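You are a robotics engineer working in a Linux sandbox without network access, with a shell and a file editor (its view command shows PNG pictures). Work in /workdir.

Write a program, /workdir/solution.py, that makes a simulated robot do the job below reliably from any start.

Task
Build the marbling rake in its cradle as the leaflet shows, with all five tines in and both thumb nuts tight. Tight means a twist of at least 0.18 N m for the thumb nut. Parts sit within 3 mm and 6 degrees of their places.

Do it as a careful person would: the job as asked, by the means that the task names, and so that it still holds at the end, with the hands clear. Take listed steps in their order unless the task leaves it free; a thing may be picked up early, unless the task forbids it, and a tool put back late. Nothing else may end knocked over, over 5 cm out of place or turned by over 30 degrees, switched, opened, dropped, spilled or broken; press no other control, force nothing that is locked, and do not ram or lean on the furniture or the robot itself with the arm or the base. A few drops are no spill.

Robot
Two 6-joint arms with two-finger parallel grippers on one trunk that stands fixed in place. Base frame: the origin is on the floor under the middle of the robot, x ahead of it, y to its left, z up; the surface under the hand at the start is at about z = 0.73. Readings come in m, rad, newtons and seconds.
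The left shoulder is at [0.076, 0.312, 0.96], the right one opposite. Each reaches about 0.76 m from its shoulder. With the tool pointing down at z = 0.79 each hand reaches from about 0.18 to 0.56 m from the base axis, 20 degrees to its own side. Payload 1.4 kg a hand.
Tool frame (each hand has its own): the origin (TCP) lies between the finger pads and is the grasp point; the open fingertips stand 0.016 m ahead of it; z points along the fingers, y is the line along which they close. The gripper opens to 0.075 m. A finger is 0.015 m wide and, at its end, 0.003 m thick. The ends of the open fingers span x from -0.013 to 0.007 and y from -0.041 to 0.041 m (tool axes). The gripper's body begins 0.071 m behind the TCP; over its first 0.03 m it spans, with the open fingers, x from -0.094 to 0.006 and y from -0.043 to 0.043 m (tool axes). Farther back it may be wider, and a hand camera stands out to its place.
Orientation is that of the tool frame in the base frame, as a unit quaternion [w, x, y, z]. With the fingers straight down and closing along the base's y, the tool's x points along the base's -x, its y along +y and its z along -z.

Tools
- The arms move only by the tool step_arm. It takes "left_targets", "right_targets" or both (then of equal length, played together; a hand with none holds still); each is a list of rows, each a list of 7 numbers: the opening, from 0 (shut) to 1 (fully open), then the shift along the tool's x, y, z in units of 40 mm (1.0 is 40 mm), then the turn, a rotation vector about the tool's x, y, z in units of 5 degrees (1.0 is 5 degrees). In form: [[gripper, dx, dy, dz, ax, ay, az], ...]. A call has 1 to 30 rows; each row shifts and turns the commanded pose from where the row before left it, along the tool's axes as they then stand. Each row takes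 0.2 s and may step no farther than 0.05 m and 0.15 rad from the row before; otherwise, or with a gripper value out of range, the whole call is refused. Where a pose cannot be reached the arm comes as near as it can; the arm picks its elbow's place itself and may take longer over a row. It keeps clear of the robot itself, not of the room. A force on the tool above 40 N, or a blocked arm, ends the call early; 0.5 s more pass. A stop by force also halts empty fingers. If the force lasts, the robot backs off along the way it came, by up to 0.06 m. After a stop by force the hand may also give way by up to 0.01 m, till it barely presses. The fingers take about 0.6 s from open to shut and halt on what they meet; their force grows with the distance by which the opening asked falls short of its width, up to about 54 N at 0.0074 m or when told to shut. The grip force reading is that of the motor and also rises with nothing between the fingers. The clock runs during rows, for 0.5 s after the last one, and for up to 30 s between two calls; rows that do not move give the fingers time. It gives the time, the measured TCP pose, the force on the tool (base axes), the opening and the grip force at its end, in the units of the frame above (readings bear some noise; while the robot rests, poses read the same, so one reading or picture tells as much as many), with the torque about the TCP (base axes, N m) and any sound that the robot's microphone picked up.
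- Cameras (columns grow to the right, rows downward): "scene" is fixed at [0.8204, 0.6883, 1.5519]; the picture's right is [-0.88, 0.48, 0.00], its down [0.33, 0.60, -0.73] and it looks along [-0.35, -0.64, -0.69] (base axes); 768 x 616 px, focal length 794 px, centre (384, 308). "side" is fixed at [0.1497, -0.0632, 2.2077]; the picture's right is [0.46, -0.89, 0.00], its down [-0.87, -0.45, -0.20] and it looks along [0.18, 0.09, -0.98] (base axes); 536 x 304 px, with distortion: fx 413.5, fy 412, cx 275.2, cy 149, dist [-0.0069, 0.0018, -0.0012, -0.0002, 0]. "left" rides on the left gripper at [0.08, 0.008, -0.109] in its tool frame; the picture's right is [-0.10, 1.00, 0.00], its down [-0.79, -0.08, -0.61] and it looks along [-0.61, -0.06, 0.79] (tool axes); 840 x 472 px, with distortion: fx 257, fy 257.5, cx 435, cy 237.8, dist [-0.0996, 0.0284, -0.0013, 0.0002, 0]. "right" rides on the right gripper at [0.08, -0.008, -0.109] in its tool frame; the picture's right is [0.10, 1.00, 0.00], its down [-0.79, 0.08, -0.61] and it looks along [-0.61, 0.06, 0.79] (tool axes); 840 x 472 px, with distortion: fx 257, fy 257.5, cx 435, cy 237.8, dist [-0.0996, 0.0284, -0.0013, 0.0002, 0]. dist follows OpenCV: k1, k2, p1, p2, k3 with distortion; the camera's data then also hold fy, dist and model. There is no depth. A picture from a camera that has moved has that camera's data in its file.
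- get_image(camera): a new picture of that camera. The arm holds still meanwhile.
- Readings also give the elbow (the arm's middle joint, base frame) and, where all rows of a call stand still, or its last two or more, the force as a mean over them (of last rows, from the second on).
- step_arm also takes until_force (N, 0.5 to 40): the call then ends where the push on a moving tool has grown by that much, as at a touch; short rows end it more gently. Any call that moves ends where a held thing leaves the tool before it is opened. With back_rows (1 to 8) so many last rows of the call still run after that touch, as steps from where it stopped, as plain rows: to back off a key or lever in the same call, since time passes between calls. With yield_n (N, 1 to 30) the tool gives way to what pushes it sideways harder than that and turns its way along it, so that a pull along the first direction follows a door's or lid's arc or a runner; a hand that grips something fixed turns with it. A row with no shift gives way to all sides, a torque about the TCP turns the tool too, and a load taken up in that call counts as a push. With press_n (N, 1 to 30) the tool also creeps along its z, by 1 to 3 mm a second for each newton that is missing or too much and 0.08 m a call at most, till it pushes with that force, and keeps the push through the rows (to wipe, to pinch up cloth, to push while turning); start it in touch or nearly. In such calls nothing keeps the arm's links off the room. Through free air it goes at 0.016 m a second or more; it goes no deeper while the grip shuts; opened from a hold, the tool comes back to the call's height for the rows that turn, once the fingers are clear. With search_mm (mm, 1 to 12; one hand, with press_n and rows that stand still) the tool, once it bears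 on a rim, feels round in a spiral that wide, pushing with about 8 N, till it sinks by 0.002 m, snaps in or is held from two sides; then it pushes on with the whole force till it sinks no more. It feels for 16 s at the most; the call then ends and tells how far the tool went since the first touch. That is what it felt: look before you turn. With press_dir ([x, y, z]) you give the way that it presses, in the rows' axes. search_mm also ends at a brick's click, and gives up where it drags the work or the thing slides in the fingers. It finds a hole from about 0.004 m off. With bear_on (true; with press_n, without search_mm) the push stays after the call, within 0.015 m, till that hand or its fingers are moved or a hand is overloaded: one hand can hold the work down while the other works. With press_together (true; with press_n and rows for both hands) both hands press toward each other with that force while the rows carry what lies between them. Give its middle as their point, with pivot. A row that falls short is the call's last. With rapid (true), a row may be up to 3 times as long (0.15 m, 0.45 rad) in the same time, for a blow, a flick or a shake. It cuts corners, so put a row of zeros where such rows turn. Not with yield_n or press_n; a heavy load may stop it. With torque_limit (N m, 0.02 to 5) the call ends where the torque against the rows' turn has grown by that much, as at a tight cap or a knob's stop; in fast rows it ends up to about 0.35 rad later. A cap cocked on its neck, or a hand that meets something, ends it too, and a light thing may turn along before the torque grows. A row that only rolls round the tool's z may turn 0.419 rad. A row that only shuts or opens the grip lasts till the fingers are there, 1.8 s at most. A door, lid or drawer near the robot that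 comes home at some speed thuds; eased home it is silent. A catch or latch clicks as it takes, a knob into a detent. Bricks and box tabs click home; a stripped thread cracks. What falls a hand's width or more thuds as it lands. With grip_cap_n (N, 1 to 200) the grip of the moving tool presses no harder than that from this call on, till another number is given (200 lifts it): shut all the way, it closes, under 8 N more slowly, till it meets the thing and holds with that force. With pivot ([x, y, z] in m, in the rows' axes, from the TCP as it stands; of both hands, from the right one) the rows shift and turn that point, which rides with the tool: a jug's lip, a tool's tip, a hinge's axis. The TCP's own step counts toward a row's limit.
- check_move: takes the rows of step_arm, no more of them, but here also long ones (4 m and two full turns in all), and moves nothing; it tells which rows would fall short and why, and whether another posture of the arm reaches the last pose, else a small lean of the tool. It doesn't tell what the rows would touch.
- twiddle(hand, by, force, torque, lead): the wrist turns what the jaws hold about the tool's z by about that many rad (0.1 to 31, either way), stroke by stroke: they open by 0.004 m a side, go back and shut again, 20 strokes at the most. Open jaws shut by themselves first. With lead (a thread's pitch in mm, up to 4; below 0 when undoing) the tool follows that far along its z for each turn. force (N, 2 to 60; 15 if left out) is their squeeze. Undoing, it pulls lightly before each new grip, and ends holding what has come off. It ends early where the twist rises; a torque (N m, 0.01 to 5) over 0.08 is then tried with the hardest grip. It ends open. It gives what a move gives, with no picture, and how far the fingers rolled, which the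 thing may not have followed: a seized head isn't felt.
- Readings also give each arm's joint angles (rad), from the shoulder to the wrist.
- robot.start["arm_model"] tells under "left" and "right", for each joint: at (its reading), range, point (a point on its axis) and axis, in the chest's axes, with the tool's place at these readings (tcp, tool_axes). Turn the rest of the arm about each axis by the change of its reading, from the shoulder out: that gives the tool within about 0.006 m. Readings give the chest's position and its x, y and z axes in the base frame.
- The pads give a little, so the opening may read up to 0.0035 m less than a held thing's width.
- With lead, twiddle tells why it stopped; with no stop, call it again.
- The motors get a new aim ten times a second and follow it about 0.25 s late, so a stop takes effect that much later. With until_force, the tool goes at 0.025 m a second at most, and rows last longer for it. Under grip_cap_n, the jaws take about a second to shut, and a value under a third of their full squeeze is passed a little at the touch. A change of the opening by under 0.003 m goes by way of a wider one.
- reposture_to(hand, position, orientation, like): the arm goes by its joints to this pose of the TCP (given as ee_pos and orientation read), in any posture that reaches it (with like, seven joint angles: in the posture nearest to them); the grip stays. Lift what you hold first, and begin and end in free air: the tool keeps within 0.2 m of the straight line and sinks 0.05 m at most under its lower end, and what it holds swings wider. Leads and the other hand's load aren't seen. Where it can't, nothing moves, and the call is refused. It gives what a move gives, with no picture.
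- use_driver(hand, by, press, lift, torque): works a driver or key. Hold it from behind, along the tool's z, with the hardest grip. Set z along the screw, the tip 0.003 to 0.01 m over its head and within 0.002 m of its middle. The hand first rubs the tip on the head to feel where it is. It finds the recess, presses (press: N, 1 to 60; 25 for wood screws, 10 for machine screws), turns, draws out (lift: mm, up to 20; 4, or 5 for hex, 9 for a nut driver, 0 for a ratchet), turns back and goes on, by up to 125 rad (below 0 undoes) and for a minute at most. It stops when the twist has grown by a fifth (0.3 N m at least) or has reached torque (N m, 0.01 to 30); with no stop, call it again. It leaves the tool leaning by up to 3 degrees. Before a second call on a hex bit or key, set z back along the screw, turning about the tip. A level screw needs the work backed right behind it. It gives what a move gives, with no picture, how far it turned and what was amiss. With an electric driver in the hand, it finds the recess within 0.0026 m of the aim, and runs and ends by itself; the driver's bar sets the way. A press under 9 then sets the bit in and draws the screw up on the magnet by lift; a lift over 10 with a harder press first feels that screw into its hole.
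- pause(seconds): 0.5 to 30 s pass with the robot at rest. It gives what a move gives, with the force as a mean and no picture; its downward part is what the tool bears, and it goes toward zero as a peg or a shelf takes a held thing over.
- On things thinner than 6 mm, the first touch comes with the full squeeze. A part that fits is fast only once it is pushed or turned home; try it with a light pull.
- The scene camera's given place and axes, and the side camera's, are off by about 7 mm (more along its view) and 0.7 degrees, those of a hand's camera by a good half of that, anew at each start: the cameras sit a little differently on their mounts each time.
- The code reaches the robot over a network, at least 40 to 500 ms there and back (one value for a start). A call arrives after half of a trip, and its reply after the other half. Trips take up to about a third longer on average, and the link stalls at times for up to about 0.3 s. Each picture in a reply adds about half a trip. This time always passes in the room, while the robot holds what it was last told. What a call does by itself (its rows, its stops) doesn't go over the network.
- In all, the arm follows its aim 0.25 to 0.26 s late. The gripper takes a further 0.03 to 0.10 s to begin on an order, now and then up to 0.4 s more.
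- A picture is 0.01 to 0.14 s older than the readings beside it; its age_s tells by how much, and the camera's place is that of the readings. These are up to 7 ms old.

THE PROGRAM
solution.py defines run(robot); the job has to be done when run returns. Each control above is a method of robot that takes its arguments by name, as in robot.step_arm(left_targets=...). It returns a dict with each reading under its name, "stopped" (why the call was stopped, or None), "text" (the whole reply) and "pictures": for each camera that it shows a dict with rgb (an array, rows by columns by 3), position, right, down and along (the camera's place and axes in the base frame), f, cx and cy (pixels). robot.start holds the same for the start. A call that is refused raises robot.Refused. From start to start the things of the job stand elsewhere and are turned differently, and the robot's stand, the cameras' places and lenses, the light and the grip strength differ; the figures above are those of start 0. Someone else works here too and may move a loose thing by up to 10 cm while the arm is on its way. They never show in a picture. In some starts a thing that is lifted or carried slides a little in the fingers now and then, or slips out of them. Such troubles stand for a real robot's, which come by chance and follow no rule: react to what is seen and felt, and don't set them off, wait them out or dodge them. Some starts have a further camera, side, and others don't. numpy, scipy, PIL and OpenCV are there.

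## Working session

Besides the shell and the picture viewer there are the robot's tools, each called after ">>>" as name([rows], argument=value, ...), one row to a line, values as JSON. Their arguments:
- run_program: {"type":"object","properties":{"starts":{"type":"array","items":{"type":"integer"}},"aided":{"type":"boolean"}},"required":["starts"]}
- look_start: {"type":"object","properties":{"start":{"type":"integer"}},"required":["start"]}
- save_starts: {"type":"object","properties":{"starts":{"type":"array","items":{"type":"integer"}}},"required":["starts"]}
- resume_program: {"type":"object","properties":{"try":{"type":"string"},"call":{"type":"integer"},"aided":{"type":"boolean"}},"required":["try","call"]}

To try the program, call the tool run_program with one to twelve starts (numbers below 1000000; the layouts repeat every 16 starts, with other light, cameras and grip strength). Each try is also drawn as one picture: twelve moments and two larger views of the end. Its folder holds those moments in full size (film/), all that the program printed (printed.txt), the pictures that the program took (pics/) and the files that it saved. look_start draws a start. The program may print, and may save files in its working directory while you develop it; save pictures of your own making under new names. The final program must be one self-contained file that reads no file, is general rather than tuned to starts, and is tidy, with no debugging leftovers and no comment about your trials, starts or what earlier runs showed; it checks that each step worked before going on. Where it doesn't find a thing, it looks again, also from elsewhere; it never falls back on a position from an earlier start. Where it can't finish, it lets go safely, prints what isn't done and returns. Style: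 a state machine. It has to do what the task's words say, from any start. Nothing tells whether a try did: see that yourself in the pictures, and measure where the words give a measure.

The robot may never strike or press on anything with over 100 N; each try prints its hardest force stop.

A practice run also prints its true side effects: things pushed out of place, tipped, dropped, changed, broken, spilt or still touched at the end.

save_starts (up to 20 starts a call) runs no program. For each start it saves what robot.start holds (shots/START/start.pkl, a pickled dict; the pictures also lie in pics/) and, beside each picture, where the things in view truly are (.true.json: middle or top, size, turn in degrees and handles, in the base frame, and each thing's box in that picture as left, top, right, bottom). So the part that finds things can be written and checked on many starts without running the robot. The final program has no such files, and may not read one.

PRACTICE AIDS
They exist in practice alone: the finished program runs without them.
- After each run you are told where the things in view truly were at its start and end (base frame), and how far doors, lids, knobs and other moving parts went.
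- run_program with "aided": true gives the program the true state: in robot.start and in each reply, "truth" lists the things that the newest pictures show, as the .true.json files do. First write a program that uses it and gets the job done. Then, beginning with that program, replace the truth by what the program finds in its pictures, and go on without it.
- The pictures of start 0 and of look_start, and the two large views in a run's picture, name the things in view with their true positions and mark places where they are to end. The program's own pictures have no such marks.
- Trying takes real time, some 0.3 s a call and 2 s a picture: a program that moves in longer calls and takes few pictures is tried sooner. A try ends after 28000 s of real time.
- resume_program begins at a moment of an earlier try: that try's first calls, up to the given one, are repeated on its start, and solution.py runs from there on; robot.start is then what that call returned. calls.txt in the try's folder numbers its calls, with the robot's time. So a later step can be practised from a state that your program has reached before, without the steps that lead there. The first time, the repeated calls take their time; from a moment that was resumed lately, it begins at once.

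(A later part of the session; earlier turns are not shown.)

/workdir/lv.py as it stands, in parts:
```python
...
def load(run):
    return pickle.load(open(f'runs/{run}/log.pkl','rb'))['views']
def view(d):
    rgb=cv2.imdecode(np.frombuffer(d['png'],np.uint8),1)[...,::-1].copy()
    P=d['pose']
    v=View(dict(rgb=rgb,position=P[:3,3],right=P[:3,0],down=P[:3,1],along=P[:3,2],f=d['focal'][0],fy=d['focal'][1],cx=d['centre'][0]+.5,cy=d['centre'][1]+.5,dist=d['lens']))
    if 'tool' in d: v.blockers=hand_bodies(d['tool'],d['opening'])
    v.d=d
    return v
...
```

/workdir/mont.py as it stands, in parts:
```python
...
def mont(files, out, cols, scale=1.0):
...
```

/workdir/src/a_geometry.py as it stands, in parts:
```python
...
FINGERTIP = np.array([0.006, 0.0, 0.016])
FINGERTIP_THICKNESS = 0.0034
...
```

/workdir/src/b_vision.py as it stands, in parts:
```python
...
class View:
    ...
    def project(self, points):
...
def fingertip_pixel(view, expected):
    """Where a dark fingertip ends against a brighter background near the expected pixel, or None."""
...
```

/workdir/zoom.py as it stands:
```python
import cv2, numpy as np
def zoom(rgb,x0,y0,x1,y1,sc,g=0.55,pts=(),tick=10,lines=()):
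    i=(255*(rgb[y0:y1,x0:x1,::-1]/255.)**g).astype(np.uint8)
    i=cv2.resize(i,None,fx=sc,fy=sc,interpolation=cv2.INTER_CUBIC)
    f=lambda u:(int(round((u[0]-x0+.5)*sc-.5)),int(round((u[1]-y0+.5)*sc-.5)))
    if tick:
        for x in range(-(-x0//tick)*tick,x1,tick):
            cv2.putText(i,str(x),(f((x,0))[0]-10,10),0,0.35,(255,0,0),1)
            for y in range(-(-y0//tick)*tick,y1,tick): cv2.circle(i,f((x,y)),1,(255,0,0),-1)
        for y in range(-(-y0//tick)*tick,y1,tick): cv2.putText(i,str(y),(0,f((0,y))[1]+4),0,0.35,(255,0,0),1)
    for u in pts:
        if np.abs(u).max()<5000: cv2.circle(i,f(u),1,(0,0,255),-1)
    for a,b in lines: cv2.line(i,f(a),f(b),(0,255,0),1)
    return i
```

```bash
cd /workdir && cat src/d_world.py
```

```text
# ---------------------------------------------------------------- the workplace

class Part:
    """A tine, the handle bar or a nut: where it is, and how it lies in the hand while it is held."""

    def __init__(self, kind, pose=None):
        self.kind, self.shape, self.pose = kind, SHAPES[kind], pose
        self.in_hand = None


def limits(level, height, angle):
    """Tolerances for the parts of a twist."""
    return np.r_[level, level, height, np.broadcast_to(angle, 3)]


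def best_of(bounds, factor):
    """The greatest product of a bound and its costly factor, which is 1 at most, and its index."""
    best = (0.0, None)
    for flat in np.argsort(-bounds, axis=None):
        index = np.unravel_index(flat, bounds.shape)
        if bounds[index] <= 1.03 * best[0]:
            break
        best = max(best, (bounds[index] * factor(*index), index), key=lambda choice: choice[0])
    return best


class Workplace:
    """What is known of the things on the table, and how the arms get about between them."""

    def __init__(self, robot):
        self.robot = robot
        self.parts = [Part(kind, flat_pose(x, y, POST_Z)) for kind, x, y in POSTS]
        self.rake = np.eye(4)
        self.fixed_views, jigs = [], []
        for name in ("scene", "side"):
            if name in robot.start["pictures"]:
                view = View(robot.start["pictures"][name])
                jig = find_jig(view)
                if jig is not None:
                    jigs.append(np.r_[carry(jig, (0, 0, 0.77))[:2], yaw_of(jig)])
                    view.pose = inverse(jig) @ view.pose
                    self.fixed_views.append(view)
        x, y, yaw = np.mean(jigs, axis=0)
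        self.arms = [Arm(robot, side, flat_pose(x, y, 0, yaw)) for side in ("left", "right")]
        self.base = inverse(flat_pose(x, y, 0, yaw))
        self.spots = carry(self.base, box((0.29, 0.35), (-0.2, -0.1, 0, 0.1, 0.2), (0,)))[:, :2]

    def things(self, *ignored):
        return [(part.shape, part.pose) for part in self.parts
                if part.pose is not None and part.in_hand is None and part not in ignored]

    def obstacles(self, *ignored):
        return [(JIG, np.eye(4)), (TABLE_AND_LEAFLET, np.eye(4)), (TRUNK, self.base)] + self.things(*ignored)

    def other(self, arm):
        return self.arms[arm is self.arms[0]]

    def look(self, arm, watched=None):
        """A hand's picture, placed against the jig; it also tells how the rake head and a held or watched part lie."""
        view = arm.look(self.things(), self.other(arm).bodies())
        if arm.held:
            self.measure_held(arm, view)
        if watched:
            self.measure(watched, [view])
        if view.placed and np.linalg.norm(view.eye - (0, 0, RAKE_Z)) < 0.25:
            hiding = self.things() + ([(arm.held.shape, arm.held.pose)] if arm.held else [])
            fit = Fit(RAKE, np.eye(4), [view], spread((MM, MM, 0.1 * MM), (0.001, 0.001, 0.005)), (0, 0, RAKE_Z), hiding)
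            if fit.refine(3).support > 0.6 and fit.count > 60:
                self.rake = fit.pose
        return view

    def measure(self, part, views):
        """Corrects a lying part's pose by pictures."""
        prior = spread(0.3 * MM, 0.003) if part.kind in SEAT_YS else spread((2.5 * MM, 2.5 * MM, 0.7 * MM), (0.008, 0.008, 0.03))
        fit = Fit(part.shape, part.pose, views, prior, None, [(JIG, np.eye(4))] + self.things(part))
        part.support = fit.solve(0.7, 2, (4, 3, 2, 1.5)).support
        if part.support > 0.5:
            part.pose = fit.pose

    def measure_held(self, arm, view):
        """Checks how a part lies between the fingers, and seeks it more widely if it seems to have slid."""
        part, tool = arm.held, arm.tool
        start, pinch, others = tool @ part.in_hand, carry(tool, (0, 0, 0.012)), self.obstacles()[:1] + self.things()
        still = Fit(part.shape, start, [view], spread_in(tool, 0.4 * MM, 0.008), pinch, others).refine(3)
        slid = Fit(part.shape, start, [view], spread_in(tool, (3 * MM, 0.6 * MM, 3 * MM), (0.015, 0.1, 0.015)), pinch, others)
        fit = still
        if still.support < 0.7 and slid.solve(0.8, 3, (4, 3, 3, 2, 2, 1.5)).support > max(0.55, still.support + 0.2):
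            fit = slid
        part.pose, part.in_hand, part.support = fit.pose, inverse(tool) @ fit.pose, fit.support
        part.slid = fit is slid

    def travel(self, arm, tool):
        """Brings a hand to the pose, with the other one out of the way."""
        self.park(self.other(arm))
        arm.parked = False
        self.fly(arm, tool)

    def fly(self, arm, tool, room=0.012):
        """Goes to the pose through free air, raising the arm on the way as far as needed."""
        joints = arm.posture(tool)
        if joints is None:
            raise Setback(f"the {arm.side} arm cannot reach there")
        obstacles = self.obstacles() + self.other(arm).bodies()

        def gap(here):
            return clearance(arm.bodies_at(arm.calibration.tool(here)), obstacles, room)

        ends = [(end, gap(end)) for end in (arm.joints, joints)]
        routes = []
        for lift in (0, 0.07, 0.14, 0.24, 0.36, 0.5):
            corners = [arm.joints, *(arm.raised(end, lift) for end, _ in ends if lift), joints]
            way = np.vstack([np.linspace(a, b, int(abs(b - a).max() / 0.025) + 2) for a, b in zip(corners, corners[1:])])
            routes.append((min(gap(here) - min(room, *(free - MM + 0.1 * abs(here - end).max() for end, free in ends))
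                               for here in way), corners))
            if routes[-1][0] >= 0:
                break
        spare, corners = max(routes, key=lambda route: route[0])
        if spare < -room / 2:
            raise Setback(f"the {arm.side} arm finds no free way")
        arm.swing(corners[1:])

    def align(self, arm, goal, point, tolerance, looks=3, watched=None):
        """Looks and corrects by turns, till a point of the tool is at its goal; the goal may shift with what is seen."""
        for _ in range(looks):
            self.look(arm, watched)
            if not arm.misses(goal(), point, tolerance):
                return
            arm.settle(goal(), point, tolerance)

    def park(self, arm):
        if not arm.parked:
            self.fly(arm, self.base @ pose_of((0.29, arm.sign * 0.40, 0.99), tool_axes(0, 0.1)))
            arm.parked = True

    def calibrate(self, arm):
        """Takes pictures from several postures, which place the arm against the jig and its camera on the hand."""
        views, tips, s = [], [], arm.sign
        for place, yaw, lean in (((-0.19, 0.24, 0.96), 0, 10), ((-0.13, 0.12, 0.91), -30, 20),
                                 ((-0.10, 0.28, 0.90), -50, 5), ((-0.10, 0.10, 0.89), 0, 40)):
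            self.travel(arm, pose_of(np.multiply(place, (1, s, 1)), tool_axes(s * yaw * DEG, lean * DEG)))
            views.append(self.look(arm))
            tips.append(arm.measure_fingertips(views[-1]))
        offset = np.median([tip for tip in tips if tip is not None], axis=0)
        arm.calibration.mount[:3, 3] -= offset
        arm.calibration.state[Calibration.FLANGE] += offset
        return views

    def look_at(self, points, views):
        """Takes a hand's picture from where it adds the most to what the views show of the points."""
        random = np.random.RandomState(len(views))
        places = random.uniform((-0.32, -0.45, 0.85), (0.12, 0.45, 0.98), (6000, 3))
        tools = np.tile(np.eye(4), (len(places), 1, 1))
        tools[:, :3, 3] = places
        tools[:, :3, :3] = Rotation.from_euler("ZYX", random.uniform((-2, -0.7, -0.6), (2, 0.5, 0.6), places.shape)).as_matrix() @ tool_axes(0, 0)
        eases = np.array([arm.ease(tools) for arm in self.arms])
        tools, owners = tools[eases.max(0) > 0.7], eases.argmax(0)[eases.max(0) > 0.7]
        cameras = tools @ self.arms[0].calibration.mount
        sights = points - cameras[:, None, :3, 3]
        distances = np.linalg.norm(sights, axis=2)
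        x, y, z = (sights @ cameras[:, :3, :3]).transpose(2, 0, 1)
        gains = (abs(x) < 1.1 * z) * (y > -0.75 * z) * (y < -0.22 * z) / np.maximum(distances, 0.2)
        obstacles = self.obstacles()
        for view in views:
            sight = points - view.eye
            distance = np.linalg.norm(sight, axis=1)
            alike = ((sights * sight).sum(2) / distances / distance).clip(0) ** 6
            gains *= 1 - view.shows(points, obstacles) * np.minimum(0.25 / distance, 1) * (0.4 + 0.55 * alike)

        def share_seen(k):
            arm = self.arms[owners[k]]
            if clearance(arm.bodies_at(tools[k]), obstacles, 0.03) < 0.03:
                return 0.0
            hidden = np.any([shape.hides(carry(inverse(pose), points), carry(inverse(pose), cameras[k, :3, 3]), 2 * MM)
                             for shape, pose in obstacles], axis=0)
            return gains[k, ~hidden].sum() / gains[k].sum()

        _, index = best_of(gains.sum(1), share_seen)
        if index is None:
            raise Setback("no hand can get a view of that place")
        arm = self.arms[owners[index]]
        self.travel(arm, tools[index])
        return self.look(arm)
```

```bash
cd /workdir && cat src/e_grips.py src/e_tines.py src/f_handle.py
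```

```text
# ---------------------------------------------------------------- choosing grips

PAD = FINGERTIP - (3.5 * MM, 0, 3 * MM)
PAD_END = FINGERTIP - (5.5 * MM, 0, 1.5 * MM)
PAD_EDGE = FINGERTIP - (2 * MM, 0, 3 * MM)
SPARE_OPENING = 0.012
REGRASP_WORTH = 0.5


def grip_pose(centre, yaw, lean, side=0.0, pad=PAD):
    """The tool's pose that has a spot of the pads on either side of the centre; side tips the closing line."""
    axes = turn(UP * yaw) @ turn([side, 0, 0]) @ tool_axes(0, lean)
    return pose_of(centre - axes @ pad, axes)


def holds(centre, yaw, width, leans, worth=1.0, skews=(0,), sides=(0,), pads=(PAD,)):
    """Rows of (grip, width, whether it serves to fit the part, worth); only square grips of full worth do."""
    for lean, skew, side, pad in itertools.product(range(leans[0], leans[1] + 1, 5), skews, sides, pads):
        share = (1.0 if pad is PAD else 0.7) * (1 - 0.15 * abs(abs(wrapped(lean * DEG, np.pi)) - 30 * DEG))
        share *= np.exp(-(abs(skew) + 1.5 * abs(side)) / 40)
        yield (grip_pose(np.array(centre), (yaw + skew) * DEG, lean * DEG, side * DEG, pad), width,
               worth >= 1 and not skew and not side, worth * share)


class Grips:
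    """The ways to hold a kind of part, the turns that leave it alike, and how it can be tipped to lie on a table."""

    def __init__(self, turns, tips, rise, *rows):
        self.turns = np.array([spun(UP * angle) for angle in np.arange(turns) * 2 * np.pi / turns])
        self.tips, self.rise = np.multiply(tips, DEG), rise
        self.poses, self.widths, self.fitting, self.worth = (np.array(column) for column in zip(*itertools.chain(*rows)))


GRIPS = {
    "round": Grips(24, [(0, -84, 0)], 0.064, holds((0, 0, 0.007), 0, 0.014, (-70, 70), pads=(PAD, PAD_END))),
    "flat": Grips(2, [(0, -84, 0), (84, 0, 0)], 0.064,
                  holds((0, 0, 0.007), 0, 0.016, (-70, 70), pads=(PAD, PAD_END)),
                  holds((0, 0, 0.007), 90, 0.012, (-70, 70), pads=(PAD, PAD_END))),
    "handle": Grips(2, [(0, 0, 0)], 0.035, holds((0, 0, 0.033), 0, 0.064, (-90, 90), 1.2),
                    holds((0, 0, 0.033), 90, 0.014, (-60, 60)),
                    holds((0, 0, 0.035), 0, 0.064, (25, 60), 0.9, (-10, 0, 10), (-10, 0, 10)),
                    *(holds((0, y, 0.038), 90, 0.014, (30, 65), 0.9, (-25, -12, 0, 12, 25), (-10, 0, 10)) for y in (-0.02, 0.02)),
                    *(holds((0, y, 0.007), 90, 0.028, (15, 50), 0.6, (-12, 0, 12)) for y in (-0.08, -0.05, 0.05, 0.08))),
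    "nut": Grips(24, [(0, 0, 0), (0, 90, 0), (0, 180, 0)], 0.035, holds((0, 0, 0.011), 0, 0.029, (-180, 175), pads=(PAD, PAD_END)),
                 holds((0, 0, 0.012), 0, 0.029, (0, 50), 1.0, (0,), (-19, -14, -8, 8, 14, 19), (PAD, PAD_EDGE))),
}
FINGER_CORNERS = np.vstack([np.vstack(FINGERS[s].pieces[::3]) + (0, s * 0.02, 0) for s in (1, -1)])
BODY_CORNERS = np.vstack([PALM.pieces[0], CAMERA_HOUSING.pieces[1]])


def finger_worth(gap):
    return np.clip(gap / (2.5 * MM) - 0.1, 0, 1)


def body_worth(gap):
    return np.clip(gap / (12 * MM) - 0.25, 0, 1)


def table_worth(tools):
    """For an array of poses: how well the hand keeps clear of the table."""
    fingers, body = ((tools[..., 2, :3] @ corners.T).min(-1) + tools[..., 2, 3] - TABLE_Z
                     for corners in (FINGER_CORNERS, BODY_CORNERS))
    return np.minimum(finger_worth(fingers + 1.5 * MM), body_worth(body))


def reach_worth(arm, tools, *moves):
    """For an array of poses: how well the arm takes them, and those that the moves make of them."""
    ease = np.min([arm.ease(move @ tools) for move in (np.eye(4), *moves)], axis=0)
    return np.sqrt(ease.clip(0)) * (table_worth(tools) > 0)


def room_worth(tool, opening, obstacles):
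    """How well the hand keeps clear of the obstacles: 1 with room to spare, 0 when it may touch."""
    bodies = hand_bodies(tool, min(opening, FULL_OPENING)) + [(CAMERA_HOUSING, tool)]
    worth = body_worth(clearance(bodies[2:], obstacles, 15 * MM))
    fingers = [(shape, shifted(pose, 1.5 * MM * UP)) for shape, pose in bodies[:2]]
    return worth and min(worth, finger_worth(clearance(fingers, obstacles, 2.75 * MM)))


def way_in(tool, opening, obstacles):
    """The direction from which the open hand best comes to a pose, and how well it keeps clear on the way."""
    best, there = (0.0, UP), room_worth(tool, opening, obstacles)
    for way in (UP, UP - tool[:3, 2], 0.2 * UP - tool[:3, 2]):
        way = way / np.linalg.norm(way)
        if best[0] < there:
            worth = min(there, *(room_worth(shifted(tool, far * way), opening, obstacles) for far in (0.012, 0.024, 0.036)))
            best = max(best, (worth, way), key=lambda choice: choice[0])
    return best


def lying(shape, axes, spot):
    """The pose in which a shape with these axes lies on the table, with its middle over a spot."""
    lowest = (np.vstack(shape.pieces) @ axes[2]).min()
    return pose_of((*(spot - axes[:2] @ (shape.low + shape.high) / 2), TABLE_Z - lowest), axes)


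class Route:
    """Rates the ways to bring a part to its seat, if need be by laying it down and taking it anew."""

    def __init__(self, place, part, seat):
        self.place, self.part, self.grips = place, part, GRIPS[part.kind]
        self.obstacles, self.seats = place.obstacles(part), seat @ self.grips.turns
        self.moves = [pose_of(UP * self.grips.rise)]
        self.seat_moves = self.moves + [spun(-UP * angle * DEG, seat[:3, 3]) for angle in (30, 60) if part.kind == "nut"]
        rests = (lying(part.shape, turn(UP * yaw * DEG) @ turn(tip), spot)
                 for spot in place.spots for tip in self.grips.tips for yaw in range(0, 360, 30))
        self.rests = np.array([rest for rest in rests if clearance([(part.shape, rest)], [(JIG, np.eye(4))] + place.things(part), 0.04) >= 0.04])
        tools = np.stack([self.rests, self.rests @ spun(UP * np.pi)])[:, :, None] @ self.grips.poses
        self.at_rests = np.array([reach_worth(arm, tools, *self.moves) for arm in place.arms]) * table_worth(tools)
        self.onward = np.array([[fitting and self.to_seat(arm, pose, width)[0]
                                 for pose, width, fitting in zip(self.grips.poses, self.grips.widths, self.grips.fitting)]
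                                for arm in place.arms], float)
        for _ in range(3):
            self.rest_worths = REGRASP_WORTH * (self.at_rests * (self.onward * self.grips.worth)[:, None, None]).max((0, 1, 3))
            self.onward = np.maximum(self.onward, (self.at_rests * self.rest_worths[:, None]).max((1, 2)))

    def to_seat(self, arm, grip, width):
        """The worth of a grip for fitting the part, and the part's pose in the seat."""
        tools = self.seats @ grip
        sideways = abs(np.array([heading_of(tool) for tool in tools]))
        worth, index = best_of(reach_worth(arm, tools, *self.seat_moves) * (1 - 0.04 * sideways),
                               lambda k: min(room_worth(move @ tools[k], width + 0.006, self.obstacles)
                                             for move in (np.eye(4), *self.seat_moves[1:])))
        return worth, index and self.seats[index]

    def to_rest(self, arm, grip, width):
        """The worth of laying the part down from a grip, and its pose on the table."""
        poses = np.stack([self.rests, self.rests @ spun(UP * np.pi)])
        worth, index = best_of(reach_worth(arm, poses @ grip, *self.moves) * self.rest_worths,
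                               lambda *k: room_worth(poses[k] @ grip, width + SPARE_OPENING, self.obstacles))
        return worth, index and poses[index]

    def take(self, obstacles):
        """The worth of the best way to take the part from where it lies, the arm, the grip's number and the tool's pose."""
        arms, grips = self.place.arms, self.grips
        obstacles = obstacles + [(self.part.shape, self.part.pose)]
        tools = (self.part.pose @ grips.turns)[:, None] @ grips.poses
        bounds = np.array([reach_worth(arm, tools, *self.moves) for arm in arms]) * (self.onward * grips.worth)[:, None]
        bounds *= 1 - 0.04 * abs(np.arctan2(-tools[..., 0, 1], tools[..., 1, 1]))
        worth, index = best_of(bounds, lambda _, *k: way_in(tools[k], grips.widths[k[1]] + SPARE_OPENING, obstacles)[0])
        return (worth, arms[index[0]], index[2], tools[index[1:]]) if index else (0.0, None, None, None)
# ---------------------------------------------------------------- tines

LEANS = np.arange(15, 61, 5) * DEG
TIP = np.array([0.0, 0.0, -TINE_LENGTH])


def head_width(kind, yaw):
    return 0.014 if kind == "round" else 0.012 + 0.004 * abs(np.cos(yaw))


def plan_tine(place, tine, seat):
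    """The arm, and the tine's grip and its pose in the seat, that leave the most room."""
    yaws = np.arange(-90, 91, 15 if tine.kind == "round" else 90) * DEG
    plans = []
    for arm, lean in itertools.product(place.arms, LEANS):
        def rating(pose, yaw, spare):
            tool = grip_pose(pose[:3, 3] + 3 * MM * UP, yaw, lean)
            tools = [tool, shifted(tool, 0.064 * UP)]
            return place.comfort(arm, tools, head_width(tine.kind, yaw) + spare, tine) - 0.1 * abs(yaw)

        takes, puts = ([rating(pose, yaw, spare) for yaw in yaws] for pose, spare in ((tine.pose, 0.016), (seat, 0.005)))
        for take, put in itertools.product(range(len(yaws)), repeat=2):
            if tine.kind == "round" or take == put:
                score = min(takes[take], puts[put]) + 0.1 * (takes[take] + puts[put]) - 0.4 * abs(lean - 30 * DEG)
                plans.append((score, arm, lean, yaws[take], yaws[put]))
    return max(plans, key=lambda plan: plan[0])


def insert_tine(place, arm, y, heading):
    """Feels the held tine's tip into its hole in the rake head and slides it home."""
    tine = arm.held
    ahead = turn(UP * heading) @ [1, 0, 0]

    def goal(height, offset=np.zeros(3)):
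        spin = heading - heading_of(inverse(tine.in_hand))
        spin = spin if tine.kind == "round" else np.pi * round(spin / np.pi)
        return shifted(place.rake @ flat_pose(0, y, RAKE_Z + TINE_LENGTH + height, spin), offset) @ inverse(tine.in_hand)

    def tip():
        return carry(inverse(place.rake) @ tine.pose, TIP) - (0, y, RAKE_Z)

    place.travel(arm, goal(0.016))
    place.look(arm)
    for short in (0.6, 1.4, 0.0, 2.2, 0.6, -1.0, 1.4, 0.0):
        offset = -short * MM * ahead
        point = carry(tine.in_hand, TIP)
        arm.glide(goal(4.5 * MM, offset), 0.006, point)
        place.align(arm, lambda: goal(3.5 * MM, offset), point, limits(0.8 * MM, 1.8 * MM, 0.025))
        note('before', tip=carry(arm.tool @ tine.in_hand, TIP) - (0, y, RAKE_Z))
        arm.glide(goal(-7 * MM, offset), 0.003, point, free=False)
        place.look(arm)
        note('landed', tip=tip())
        if tip()[2] < -1.5 * MM:
            arm.glide(goal(-0.016), 0.004, point, free=False)
            place.look(arm)
            note('deeper', tip=tip())
            if tip()[2] < -8 * MM:
                break
        arm.glide(shifted(arm.tool, (0.010 - tip()[2]) * UP), 0.006, free=False)
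        place.look(arm)
    else:
        raise Setback("a tine does not find its hole")
    arm.glide(goal(-TINE_LENGTH - 2 * MM), 0.008, point, free=False)
    place.look(arm)
    note('home', tip=tip())
    place.release(arm, arm.opening + 0.0065)
    tine.pose = place.rake @ flat_pose(0, y, RAKE_Z)

# ---------------------------------------------------------------- the handle bar

BAR_Z = RAKE_Z + HEAD_HEIGHT


def handle_grips():
    """(grip in the bar's frame, width, lean) for its block's ends and sides."""
    for lean, quarter in itertools.product(LEANS, range(4)):
        yield grip_pose(np.array([0, 0, 0.027]), quarter * np.pi / 2, lean), (0.064, 0.014)[quarter % 2], lean


def plan_handle(place, handle):
    plans = []
    for arm, (grip, width, lean) in itertools.product(place.arms, handle_grips()):
        tool = handle.pose @ grip
        take = place.comfort(arm, [tool, shifted(tool, 0.04 * UP)], min(width + 0.02, FULL_OPENING), handle)
        if take > 0:
            for spin in (0, np.pi):
                tool = flat_pose(0, 0, BAR_Z, spin) @ grip
                put = place.comfort(arm, [tool, shifted(tool, 0.04 * UP)], min(width + 0.02, FULL_OPENING), handle)
                plans.append((min(take, put) - 0.4 * abs(lean - 30 * DEG), arm, grip, width, spin))
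    return max(plans, key=lambda plan: plan[0])


def fit_handle(place, arm, spin):
    handle = arm.held

    def goal(height):
        return place.rake @ flat_pose(0, 0, STUD_Z + height, spin) @ inverse(handle.in_hand)

    def holes():
        ends = carry(inverse(place.rake) @ handle.pose, [(0, y * np.cos(spin), 0) for y in STUD_YS])
        return ends - [(0, y, STUD_Z) for y in STUD_YS]

    place.travel(arm, goal(0.016))
    place.look(arm)
    point = handle.in_hand[:3, 3]
    for attempt in range(6):
        arm.glide(goal(4.5 * MM), 0.006, point)
        place.align(arm, lambda: goal(3 * MM), point, limits(0.6 * MM, 1.5 * MM, (0.01, 0.025, 0.005)), 4)
        note('before', holes=holes().ravel())
        arm.glide(goal(-7 * MM), 0.003, point, free=False)
        place.look(arm)
        note('landed', holes=holes().ravel())
        if holes()[:, 2].min() < -1.5 * MM:
            arm.glide(goal(-0.013), 0.004, point, free=False)
            place.look(arm)
            note('deeper', holes=holes().ravel())
            if holes()[:, 2].max() < -5 * MM:
                break
        arm.glide(shifted(arm.tool, (0.008 - holes()[:, 2].min()) * UP), 0.006, free=False)
        place.look(arm)
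    else:
        raise Setback("the handle bar does not go over the studs")
    arm.glide(goal(BAR_Z - STUD_Z - 3 * MM), 0.005, point, free=False)
    place.look(arm)
    note('home', holes=holes().ravel())
    place.release(arm, arm.opening + 0.02)
    place.look(arm, handle)
    note('left', holes=holes().ravel())
```

```bash
cd /workdir && cat exp/dev.py exp/resume.py exp/e13.py exp/e11.py exp/e12.py lv.py embed.py mont.py; sed -n '/def comfort/,$p' src_v1/d_world.py
```

```text
# ---- dev only
import pickle, traceback, time as _time
np.set_printoptions(suppress=True, linewidth=200, precision=2)
LOG = {'views': [], 'notes': []}
def keep(tag, view, arm=None, **more):
    ok, enc = cv2.imencode('.png', view.rgb[..., ::-1])
    d = dict(tag=tag, png=enc.tobytes(), pose=view.pose.copy(), focal=view.focal, centre=view.centre, lens=view.lens,
             support=getattr(view, 'support', 0), placed=getattr(view, 'placed', 0), **more)
    if arm is not None:
        d.update(side=arm.side, tool=arm.tool, opening=arm.opening, joints=arm.joints.copy(), aim=arm.aim.copy(),
                 state=arm.calibration.state.copy(), mount=arm.calibration.mount.copy(),
                 held=None if arm.held is None else (arm.held.kind, arm.held.in_hand.copy()))
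    LOG['views'].append(d)
    return len(LOG['views']) - 1
def save():
    pickle.dump(LOG, open('log.pkl', 'wb'))
def mm(x): return np.round(np.asarray(x) * 1000, 1)
def note(tag, **kw):
    print('  ', tag, *[f'{k}={mm(v)}' if isinstance(v, np.ndarray) else f'{k}={v}' for k, v in kw.items()])
_look = Workplace.look
def _look2(self, arm, watched=None):
    before = arm.tool
    h = None if arm.held is None else arm.held.in_hand.copy()
    wp = None if watched is None else watched.pose.copy()
    v = _look(self, arm, watched)
    import sys
    k = keep(sys._getframe(1).f_code.co_name, v, arm, parts=[(p.kind, None if p.pose is None else p.pose.copy()) for p in self.parts])
    extra = '' if arm.held is None else 'held %.2f %s %s' % (arm.held.support, 'SLID' if arm.held.slid else '', mm(twist_between(h, arm.held.in_hand)))
    if watched is not None: extra += 'watched %.2f %s' % (watched.support, mm(twist_between(wp, watched.pose)) if watched.pose is not None else None)
    print(k, arm.side[0], sys._getframe(1).f_code.co_name, 'c%d' % len(CALLS), '%.2f' % v.support, '' if v.placed else 'UNPLACED', mm(twist_between(before, arm.tool, FINGERTIP)[:3]), extra)
    return v
Workplace.look = _look2
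CALLS = []
class Spy:
    def __init__(self, robot):
        self._r = robot; self.start = robot.start; self.Refused = robot.Refused
    def __getattr__(self, name):
        f = getattr(self._r, name)
        def g(**kw):
            r = f(**kw)
            CALLS.append(name)
            if r.get('stopped'): print('   STOP', name, r['stopped'])
            for key in r:
                if 'sound' in key and r[key]: print('   SOUND', r[key])
            if 'truth' in r and r['truth']: self.truth = r['truth']
            return r
        return g
def truth_parts(W, robot):
    T = robot.start['truth']
    posts = [t for t in T if t['name'] == 'round tine']
    ox = posts[0]['centre'][0] + 0.035
    oy = max(t['centre'][1] for t in posts) - 0.22
    for t in T:
        if t['name'] in ('handle bar', 'thumb nut'):
            kind = 'handle' if t['name'] == 'handle bar' else 'nut'
            W.parts.append(Part(kind, flat_pose(t['centre'][0] - ox, t['centre'][1] - oy, t['foot_top_z'][0], (t['yaw'] - 90) * DEG)))
def run(robot):
    import sys
    out = sys.stdout
    sys.stdout = open('dev.txt', 'w')
    err = ''
    try:
        main(Spy(robot))
    except Exception:
        err = traceback.format_exc()
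        print(err)
    sys.stdout.close(); sys.stdout = out
    save()
    print(err[-300:])

import base64, zlib
def restore(robot):
    best = None
    for name, blob in CHECKPOINTS.items():
        d = pickle.loads(zlib.decompress(base64.b64decode(blob)))
        miss = sum(abs(np.array(a['reply'][a['side'] + '_joint angles']) - robot.start[a['side'] + '_joint angles']).sum() for a in d['arms'])
        if best is None or miss < best[0]: best = (miss, name, d)
    miss, name, d = best
    print('restored', name, miss)
    W = Workplace.__new__(Workplace)
    W.robot, W.rake, W.arms, W.fixed_views = robot, d['rake'], [], []
    W.parts = [Part(k, p) for k, p in d['parts']]
    for a, c, k in zip(d['arms'], d['chains'], d['cals']):
        arm = Arm.__new__(Arm); arm.__dict__.update(a); arm.robot = robot; arm.held = None
        arm.chain = Chain.__new__(Chain); arm.chain.__dict__.update(c)
        arm.calibration = Calibration.__new__(Calibration); arm.calibration.__dict__.update(k); arm.calibration.chain = arm.chain
        W.arms.append(arm)
    CALLS.extend(['x'] * d['calls'])
    return W
def checkpoint(W, name):
    r = W.robot
    W.robot = None
    for a in W.arms: a.robot = None; a.reply = {k: v for k, v in a.reply.items() if k not in ('pictures', 'truth', 'text')}
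    d = dict(arms=[{k: v for k, v in a.__dict__.items() if k not in ('chain', 'calibration', 'held')} for a in W.arms],
             chains=[a.chain.__dict__ for a in W.arms], cals=[{k: v for k, v in a.calibration.__dict__.items() if k != 'chain'} for a in W.arms],
             parts=[(p.kind, p.pose) for p in W.parts], rake=W.rake, calls=len(CALLS))
    pickle.dump(d, open(name + '.pkl', 'wb'))
    print('CHECKPOINT', name, len(CALLS))
    W.robot = r
    for a in W.arms: a.robot = r
LOG['takes'] = []
_play = Arm.play
def _play2(self, aims, grips=None, **options):
    _play(self, aims, grips, **options)
    r = self.reply; s = self.side
    LOG['takes'].append(dict(side=s, call=len(CALLS), aim=self.aim.copy(), joints=self.joints.copy(), raw=np.array(r[s + '_joint angles'])[Chain.MOVING], bias=self.bias.copy(),
        force=np.array(r[s + '_ft_force']), torque=np.array(r[s + '_torque']), width=self.opening, grasp=r[s + '_grasp_force'], J=self.chain.jacobian(self.joints)[1], time=r['time_s']))
Arm.play = _play2
def truth_of(robot, name):
    return [(t['centre'], t['yaw'], t['tilt']) for t in getattr(robot, 'truth', []) if t['name'] == name]

def main(robot):
    W = Workplace(robot)
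    for v in W.fixed_views: keep('fixed', v)
    views = []
    for arm in W.arms: views += W.calibrate(arm)
    grid = box(np.arange(-0.25, 0.18, 0.04), np.arange(-0.4, 0.41, 0.04), (0.75,))
    for k in range(3):
        t = _time.process_time()
        views.append(W.look_at(grid, views)); print('eye', mm(views[-1].eye), _time.process_time() - t)
    n = len(W.parts); truth_parts(W, robot); loose = W.parts[n:]; del W.parts[n:]
    LOG['truth'] = [(p.kind, p.pose) for p in loose]
    for p in loose:
        for k in range(2):
            t = _time.process_time()
            views.append(W.look_at(carry(p.pose, [(0, 0, 0.009)]), views)); print(p.kind, 'eye', mm(views[-1].eye), _time.process_time() - t)

def plan_nut(place, nuts):
    plans = []
    for nut, arm, lean in itertools.product(nuts, place.arms, LEANS):
        takes = [(place.comfort(arm, [t, shifted(t, 0.04 * UP)], 0.045, nut) - 0.05 * abs(yaw), yaw) for yaw in np.arange(-90, 91, 15) * DEG
                 for t in [grip_pose(nut.pose[:3, 3] + 7 * MM * UP, yaw, lean)]]
        take, yaw = max(takes)
        if take <= 0: continue
        for y in STUD_YS:
            yaws = np.arange(-90, 91, 10) * DEG
            ok = [place.comfort(arm, [t, shifted(t, 0.012 * UP)], 0.04, nut) > 0.4 for w in yaws for t in [grip_pose(np.array([0, y, 0.826]), w, lean)]]
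            runs = [list(g) for k, g in itertools.groupby(range(len(ok)), lambda i: ok[i]) if k]
            if runs:
                r = max(runs, key=len)
                plans.append((min(take, (len(r) - 1) / 10) - 0.4 * abs(lean - 25 * DEG), nut, arm, lean, yaw, y, yaws[r[0]], yaws[r[-1]]))
    return max(plans, key=lambda p: p[0])
def report(robot, W, arm, y, tag):
    r = arm.reply; s = arm.side
    near = [t for t in truth_of(robot, 'thumb nut') if t[0][2] > 0.8]
    print('  ', tag, 'corner', mm(carry(inverse(W.rake) @ arm.tool, FINGERTIP) - (0, y, 0)), 'yaw %.1f' % (heading_of(arm.tool) / DEG), 'w', mm(arm.opening), 'g', r[s + '_grasp_force'], 'F', r[s + '_ft_force'], 'T', r[s + '_torque'], 'lag', mm(arm.aim - arm.joints - arm.bias), near, truth_of(robot, 'rake head'))
def main(robot):
    W = restore(robot)
    score, nut, arm, lean, yaw, y, lo, hi = plan_nut(W, [p for p in W.parts if p.kind == 'nut'])
    print('PLAN', score, nut.pose[:3, 3], arm.side, lean / DEG, yaw / DEG, y, lo / DEG, hi / DEG)
    mid = (lo + hi) / 2; lo, hi = max(lo, mid - 50 * DEG), min(hi, mid + 50 * DEG)
    W.pick(arm, nut, inverse(nut.pose) @ grip_pose(nut.pose[:3, 3] + 7 * MM * UP, yaw, lean), 0.029, 0.016, 0.04)
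    print('width', arm.opening)
    def goal(height, heading):
        spin = heading - heading_of(inverse(nut.in_hand))
        return W.rake @ flat_pose(0, y, STUD_Z + height, spin) @ inverse(nut.in_hand)
    def where(): return nut.pose[:3, 3] - carry(W.rake, (0, y, STUD_Z))
    point = nut.in_hand[:3, 3]
    W.travel(arm, goal(0.016, hi)); W.look(arm)
    arm.glide(goal(4.5 * MM, hi), 0.006, point)
    W.align(arm, lambda: goal(3 * MM, hi), point, limits(0.6 * MM, 1.5 * MM, 0.025), 4)
    note('before', at=where())
    arm.glide(goal(-5 * MM, hi), 0.003, point, free=False); W.look(arm); note('landed', at=where()); report(robot, W, arm, y, 'landed')
    arm.glide(goal(-9 * MM, hi), 0.003, point, free=False); W.look(arm); note('pressed', at=where()); report(robot, W, arm, y, 'pressed')
    def arc(a, b, height):
        path, near = [], arm.joints
        for w in np.linspace(a, b, int(abs(b - a) / 0.13) + 2)[1:]:
            near = arm.joints_for(goal(height, w), near); path.append(near)
        return path
    for k in range(6):
        z = where()[2]
        arm.follow(arc(hi, lo, z - 4 * MM), False); W.look(arm); note('turned', at=where()); report(robot, W, arm, y, 'turned')
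        z = where()[2]
        in_hand = nut.in_hand
        arm.set_grip(0.038); arm.held = None
        arm.follow(arc(lo, hi, z), True); W.look(arm, nut); note('back', at=where()); report(robot, W, arm, y, 'back')
        arm.set_grip(0); arm.held = nut; W.look(arm); report(robot, W, arm, y, 'shut')

def plan_nut(place, nuts):
    plans = []
    for nut, arm, lean in itertools.product(nuts, place.arms, LEANS):
        takes = [(place.comfort(arm, [t, shifted(t, 0.04 * UP)], 0.045, nut) - 0.05 * abs(yaw), yaw) for yaw in np.arange(-90, 91, 15) * DEG
                 for t in [grip_pose(nut.pose[:3, 3] + 7 * MM * UP, yaw, lean)]]
        take, yaw = max(takes)
        if take <= 0: continue
        for y in STUD_YS:
            yaws = np.arange(-90, 91, 10) * DEG
            ok = [place.comfort(arm, [t, shifted(t, 0.012 * UP)], 0.04, nut) > 0.4 for w in yaws for t in [grip_pose(np.array([0, y, 0.826]), w, lean)]]
            runs = [list(g) for k, g in itertools.groupby(range(len(ok)), lambda i: ok[i]) if k]
            if runs:
                r = max(runs, key=len)
                plans.append((min(take, (len(r) - 1) / 10) - 0.4 * abs(lean - 25 * DEG), nut, arm, lean, yaw, y, yaws[r[0]], yaws[r[-1]]))
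    return max(plans, key=lambda p: p[0])
def report(robot, W, arm, y, tag):
    r = arm.reply; s = arm.side
    near = [t for t in truth_of(robot, 'thumb nut') if t[0][2] > 0.8]
    print('  ', tag, 'corner', mm(carry(inverse(W.rake) @ arm.tool, FINGERTIP) - (0, y, 0)), 'yaw %.1f' % (heading_of(arm.tool) / DEG), 'w', mm(arm.opening), 'g', r[s + '_grasp_force'], 'F', r[s + '_ft_force'], 'T', r[s + '_torque'], 'lag', mm(arm.aim - arm.joints - arm.bias), near, truth_of(robot, 'rake head'))
def main(robot):
    W = restore(robot)
    score, nut, arm, lean, yaw, y, lo, hi = plan_nut(W, [p for p in W.parts if p.kind == 'nut'])
    print('PLAN', score, nut.pose[:3, 3], arm.side, lean / DEG, yaw / DEG, y, lo / DEG, hi / DEG)
    mid = (lo + hi) / 2; lo, hi = max(lo, mid - 50 * DEG), min(hi, mid + 50 * DEG)
    W.pick(arm, nut, inverse(nut.pose) @ grip_pose(nut.pose[:3, 3] + 7 * MM * UP, yaw, lean), 0.029, 0.016, 0.04)
    print('width', arm.opening)
    def goal(height, heading):
        spin = heading - heading_of(inverse(nut.in_hand))
        return W.rake @ flat_pose(0, y, STUD_Z + height, spin) @ inverse(nut.in_hand)
    def where(): return nut.pose[:3, 3] - carry(W.rake, (0, y, STUD_Z))
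    point = nut.in_hand[:3, 3]
    W.travel(arm, goal(0.016, hi)); W.look(arm)
    arm.glide(goal(4.5 * MM, hi), 0.006, point)
    W.align(arm, lambda: goal(3 * MM, hi), point, limits(0.6 * MM, 1.5 * MM, 0.025), 4)
    note('before', at=where())
    arm.glide(goal(-5 * MM, hi), 0.003, point, free=False); W.look(arm); note('landed', at=where()); report(robot, W, arm, y, 'landed')
    arm.glide(goal(-9 * MM, hi), 0.003, point, free=False); W.look(arm); note('pressed', at=where()); report(robot, W, arm, y, 'pressed')
    axis = carry(W.rake, (0, y, 0))
    def arc(start, angle, drop):
        path, near = [], arm.joints
        for share in np.linspace(0, 1, int(abs(angle) / 0.13) + 2)[1:]:
            near = arm.joints_for(displaced(start, np.r_[0, 0, -drop[0] - drop[1] * share, 0, 0, angle * share], axis), near); path.append(near)
        return path
    z = where()[2] + STUD_Z
    for k in range(40):
        start = arm.tool
        try:
            arm.play(arm.aims_along(arc(start, lo - hi, (2 * MM, 0.4 * MM))), torque_limit=0.25)
        except Interrupted as e:
            print(e); print(arm.reply['text'][:600]); W.look(arm); report(robot, W, arm, y, 'stopped'); break
        if k % 4 == 0 or k > 19: W.look(arm)
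        report(robot, W, arm, y, 'turned %d' % k)
        z -= 1.25 * MM * (hi - lo) / 2 / np.pi
        arm.set_grip(0.038); arm.held = None
        home = grip_pose(axis + (z + 8 * MM) * UP, hi, lean)
        arm.follow(arc(displaced(home, np.r_[0, 0, 0, 0, 0, lo - hi], axis), hi - lo, (0, 0)), True)
        a = twist_between(arm.tool, home, FINGERTIP)
        arm.settle(home, FINGERTIP, limits(1.5 * MM, 1.5 * MM, 0.03), 2)
        print('   back', mm(a), mm(twist_between(arm.tool, home, FINGERTIP)))
        arm.set_grip(0)
    arm.set_grip(0.038); arm.held = None
    arm.glide(shifted(arm.tool, 0.02 * UP))
    W.travel(arm, shifted(home, 0.02 * UP)); arm.glide(home, 0.005)
    arm.settle(home, FINGERTIP, limits(1.5 * MM, 1.5 * MM, 0.03), 2)
    checkpoint(W, 'seated')
    arm.set_grip(0); W.look(arm); report(robot, W, arm, y, 'shut')
    start = arm.tool
    for a in np.arange(3, 62, 3):
        arm.play(arm.aims_along(arc(start, -a * DEG, (2 * MM, 0))[-1:] * 2)); W.look(arm); report(robot, W, arm, y, 'step %d' % a)
    arm.set_grip(0.038); W.look(arm); report(robot, W, arm, y, 'open')
import pickle,cv2,numpy as np
from core import *
import core
from zoom import zoom
from mont import mont
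np.set_printoptions(suppress=True,linewidth=200,precision=2)
def load(run):
    return pickle.load(open(f'runs/{run}/log.pkl','rb'))['views']
def view(d):
    rgb=cv2.imdecode(np.frombuffer(d['png'],np.uint8),1)[...,::-1].copy()
    P=d['pose']
    v=View(dict(rgb=rgb,position=P[:3,3],right=P[:3,0],down=P[:3,1],along=P[:3,2],f=d['focal'][0],fy=d['focal'][1],cx=d['centre'][0]+.5,cy=d['centre'][1]+.5,dist=d['lens']))
    if 'tool' in d: v.blockers=hand_bodies(d['tool'],d['opening'])
    v.d=d
    return v
def around(v,point,half,sc,bodies=(),g=0.6,flip=True,label=None,pts=()):
    u=v.project(np.array(point)).round().astype(int)
    hx,hy=(half,half) if np.isscalar(half) else half
    x0=int(np.clip(u[0]-hx,0,v.size[0]-2*hx));y0=int(np.clip(u[1]-hy,0,v.size[1]-2*hy))
    P=[v.project(np.array(p)) for p in pts]
    for sh,po in bodies:
        p,_=v.edge_samples(sh,po)
        if len(p): P+=list(v.project(p))
    i=zoom(v.rgb,x0,y0,x0+2*hx,y0+2*hy,sc,g,pts=P,tick=0)
    if flip: i=i[::-1,::-1].copy()
    if label is not None: cv2.putText(i,str(label),(3,14),0,0.5,(0,0,255),1)
    return i
def mm(x): return np.round(np.asarray(x)*1000,1)
import sys,base64,zlib
d={p:base64.b64encode(zlib.compress(open(p,'rb').read())).decode() for p in sys.argv[1:]}
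open('exp/ckpt.py','w').write('\nCHECKPOINTS = '+repr(d)+'\n')
import sys, cv2, numpy as np
def mont(files, out, cols, scale=1.0):
    ims=[cv2.imread(f) if isinstance(f,str) else f for f in files]
    h=max(i.shape[0] for i in ims); w=max(i.shape[1] for i in ims)
    rows=(len(ims)+cols-1)//cols
    M=np.zeros((rows*h,cols*w,3),np.uint8)
    for k,i in enumerate(ims):
        M[k//cols*h:k//cols*h+i.shape[0],k%cols*w:k%cols*w+i.shape[1]]=i
    if scale!=1: M=cv2.resize(M,None,fx=scale,fy=scale,interpolation=cv2.INTER_AREA if scale<1 else cv2.INTER_CUBIC)
    cv2.imwrite(out,M)
if __name__=='__main__':
    mont(sys.argv[4:],sys.argv[1],int(sys.argv[2]),float(sys.argv[3]))
    def comfort(self, arm, tools, opening, *ignored):
        """How well an arm can take the poses, from 1 (with room to spare) down to 0 or less (not at all)."""
        score = 1.0
        for tool in tools[::-1]:
            joints = arm.posture(tool)
            score = min(score, -1.0 if joints is None else arm.ease(joints) / 0.25)
            if score <= 0:
                return score
        bodies, obstacles = hand_bodies(tools[0], opening), self.obstacles(*ignored)
        return min(score, clearance(bodies[:2], obstacles, 2.8 * MM) / (1.4 * MM) - 1,
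                   clearance(bodies[2:] + [(CAMERA_HOUSING, tools[0])], obstacles, 0.016) / 0.012 - 1 / 3)

    def travel(self, arm, tool, room=0.012):
        """Goes to the pose through free air, raising the arm on the way as far as needed."""
        joints = arm.posture(tool)
        if joints is None:
            raise Setback(f"the {arm.side} arm cannot reach there")
        obstacles = self.obstacles() + self.other(arm).bodies()

        def gap(here):
            return clearance(arm.bodies_at(arm.calibration.tool(here)), obstacles, room)

        ends = [(end, gap(end)) for end in (arm.joints, joints)]
        routes = []
        for lift in (0, 0.07, 0.14, 0.24, 0.36, 0.5):
            corners = [arm.joints, *(arm.raised(end, lift) for end, _ in ends if lift), joints]
            way = np.vstack([np.linspace(a, b, int(abs(b - a).max() / 0.025) + 2) for a, b in zip(corners, corners[1:])])
            routes.append((min(gap(here) - min(room, *(free - MM + 0.1 * abs(here - end).max() for end, free in ends))
                               for here in way), corners))
            if routes[-1][0] >= 0:
                break
        spare, corners = max(routes, key=lambda route: route[0])
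        if spare < -room / 2:
            raise Setback(f"the {arm.side} arm finds no free way")
        arm.swing(corners[1:])

    def align(self, arm, goal, point, tolerance, looks=3, watched=None):
        """Looks and corrects by turns, till a point of the tool is at its goal; the goal may shift with what is seen."""
        for _ in range(looks):
            self.look(arm, watched)
            if not arm.misses(goal(), point, tolerance):
                return
            arm.settle(goal(), point, tolerance)

    def park(self, arm):
        self.travel(arm, pose_of((-0.2, arm.sign * 0.3, 0.97), tool_axes(0, 0.2)))

    def calibrate(self, arm):
        """Takes pictures from several postures, which place the arm against the jig and its camera on the hand."""
        views, tips, s = [], [], arm.sign
        for place, yaw, lean in (((-0.19, 0.24, 0.96), 0, 10), ((-0.13, 0.12, 0.91), -30, 20),
                                 ((-0.10, 0.28, 0.90), -50, 5), ((-0.10, 0.10, 0.89), 0, 40)):
            self.travel(arm, pose_of(np.multiply(place, (1, s, 1)), tool_axes(s * yaw * DEG, lean * DEG)))
            views.append(self.look(arm))
            tips.append(arm.measure_fingertips(views[-1]))
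        offset = np.median([tip for tip in tips if tip is not None], axis=0)
        arm.calibration.mount[:3, 3] -= offset
        arm.calibration.state[Calibration.FLANGE] += offset
        self.park(arm)
        return views + [self.look(arm)]

    def pick(self, arm, part, grip, width, spare, rise):
        """Takes a part by a grip given in its own frame, and lifts it."""
        arm.set_grip(width + spare)
        self.travel(arm, shifted(part.pose @ grip, 0.035 * UP))
        self.align(arm, lambda: shifted(part.pose @ grip, 0.035 * UP), FINGERTIP, limits(2.5 * MM, 6 * MM, 0.04), 2, part)
        arm.glide(shifted(part.pose @ grip, 1 * MM * UP), 0.012)
        self.align(arm, lambda: part.pose @ grip, FINGERTIP, limits(1.2 * MM, 1.2 * MM, 0.025), 2, part)
        arm.set_grip(0)
        if not -3.5 * MM < arm.opening - width < 1.5 * MM:
            raise Setback(f"the {part.kind} part is not between the fingers")
        self.look(arm, part)
        arm.held, part.in_hand = part, inverse(arm.tool) @ part.pose
        arm.glide(shifted(arm.tool, rise * UP), 0.01)
        self.look(arm)

    def release(self, arm, opening, rise=0.035):
        part = arm.held
        arm.set_grip(opening)
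        if part:
            part.in_hand = arm.held = None
        arm.glide(shifted(arm.tool, rise * UP), 0.012)
```

```bash
cd /workdir && cat > t13.py <<'E'
from lv import *
ims=[]
for run,side in (('013_start23','left'),('013_start26','left'),('013_start24','right'),('013_start29','right'),('013_start18','left'),('013_start31','right')):
    ds=[d for d in load(run) if d.get('side')==side][:4]
    for d in ds:
        v=view(d)
        pose=v.pose; v.pose=d['mount']
        across=np.array([0,d['opening']+FINGERTIP_THICKNESS,0])
        row=[]
        for s in (-0.99,0.99):
            e=v.project(FINGERTIP+s*across/2)
            p=fingertip_pixel(v,e)
            l,t=e.round().astype(int)-22
            im=zoom(v.rgb,l,t,l+44,t+44,4,0.6,pts=[e]+([p] if p is not None else []),tick=0)
            cv2.putText(im,'ok' if p is not None else 'X',(3,14),0,0.5,(0,0,255),1)
            ims.append(im)
mont(ims,'v/tips.png',8)
E
python t13.py
```

```text
(no output)
```

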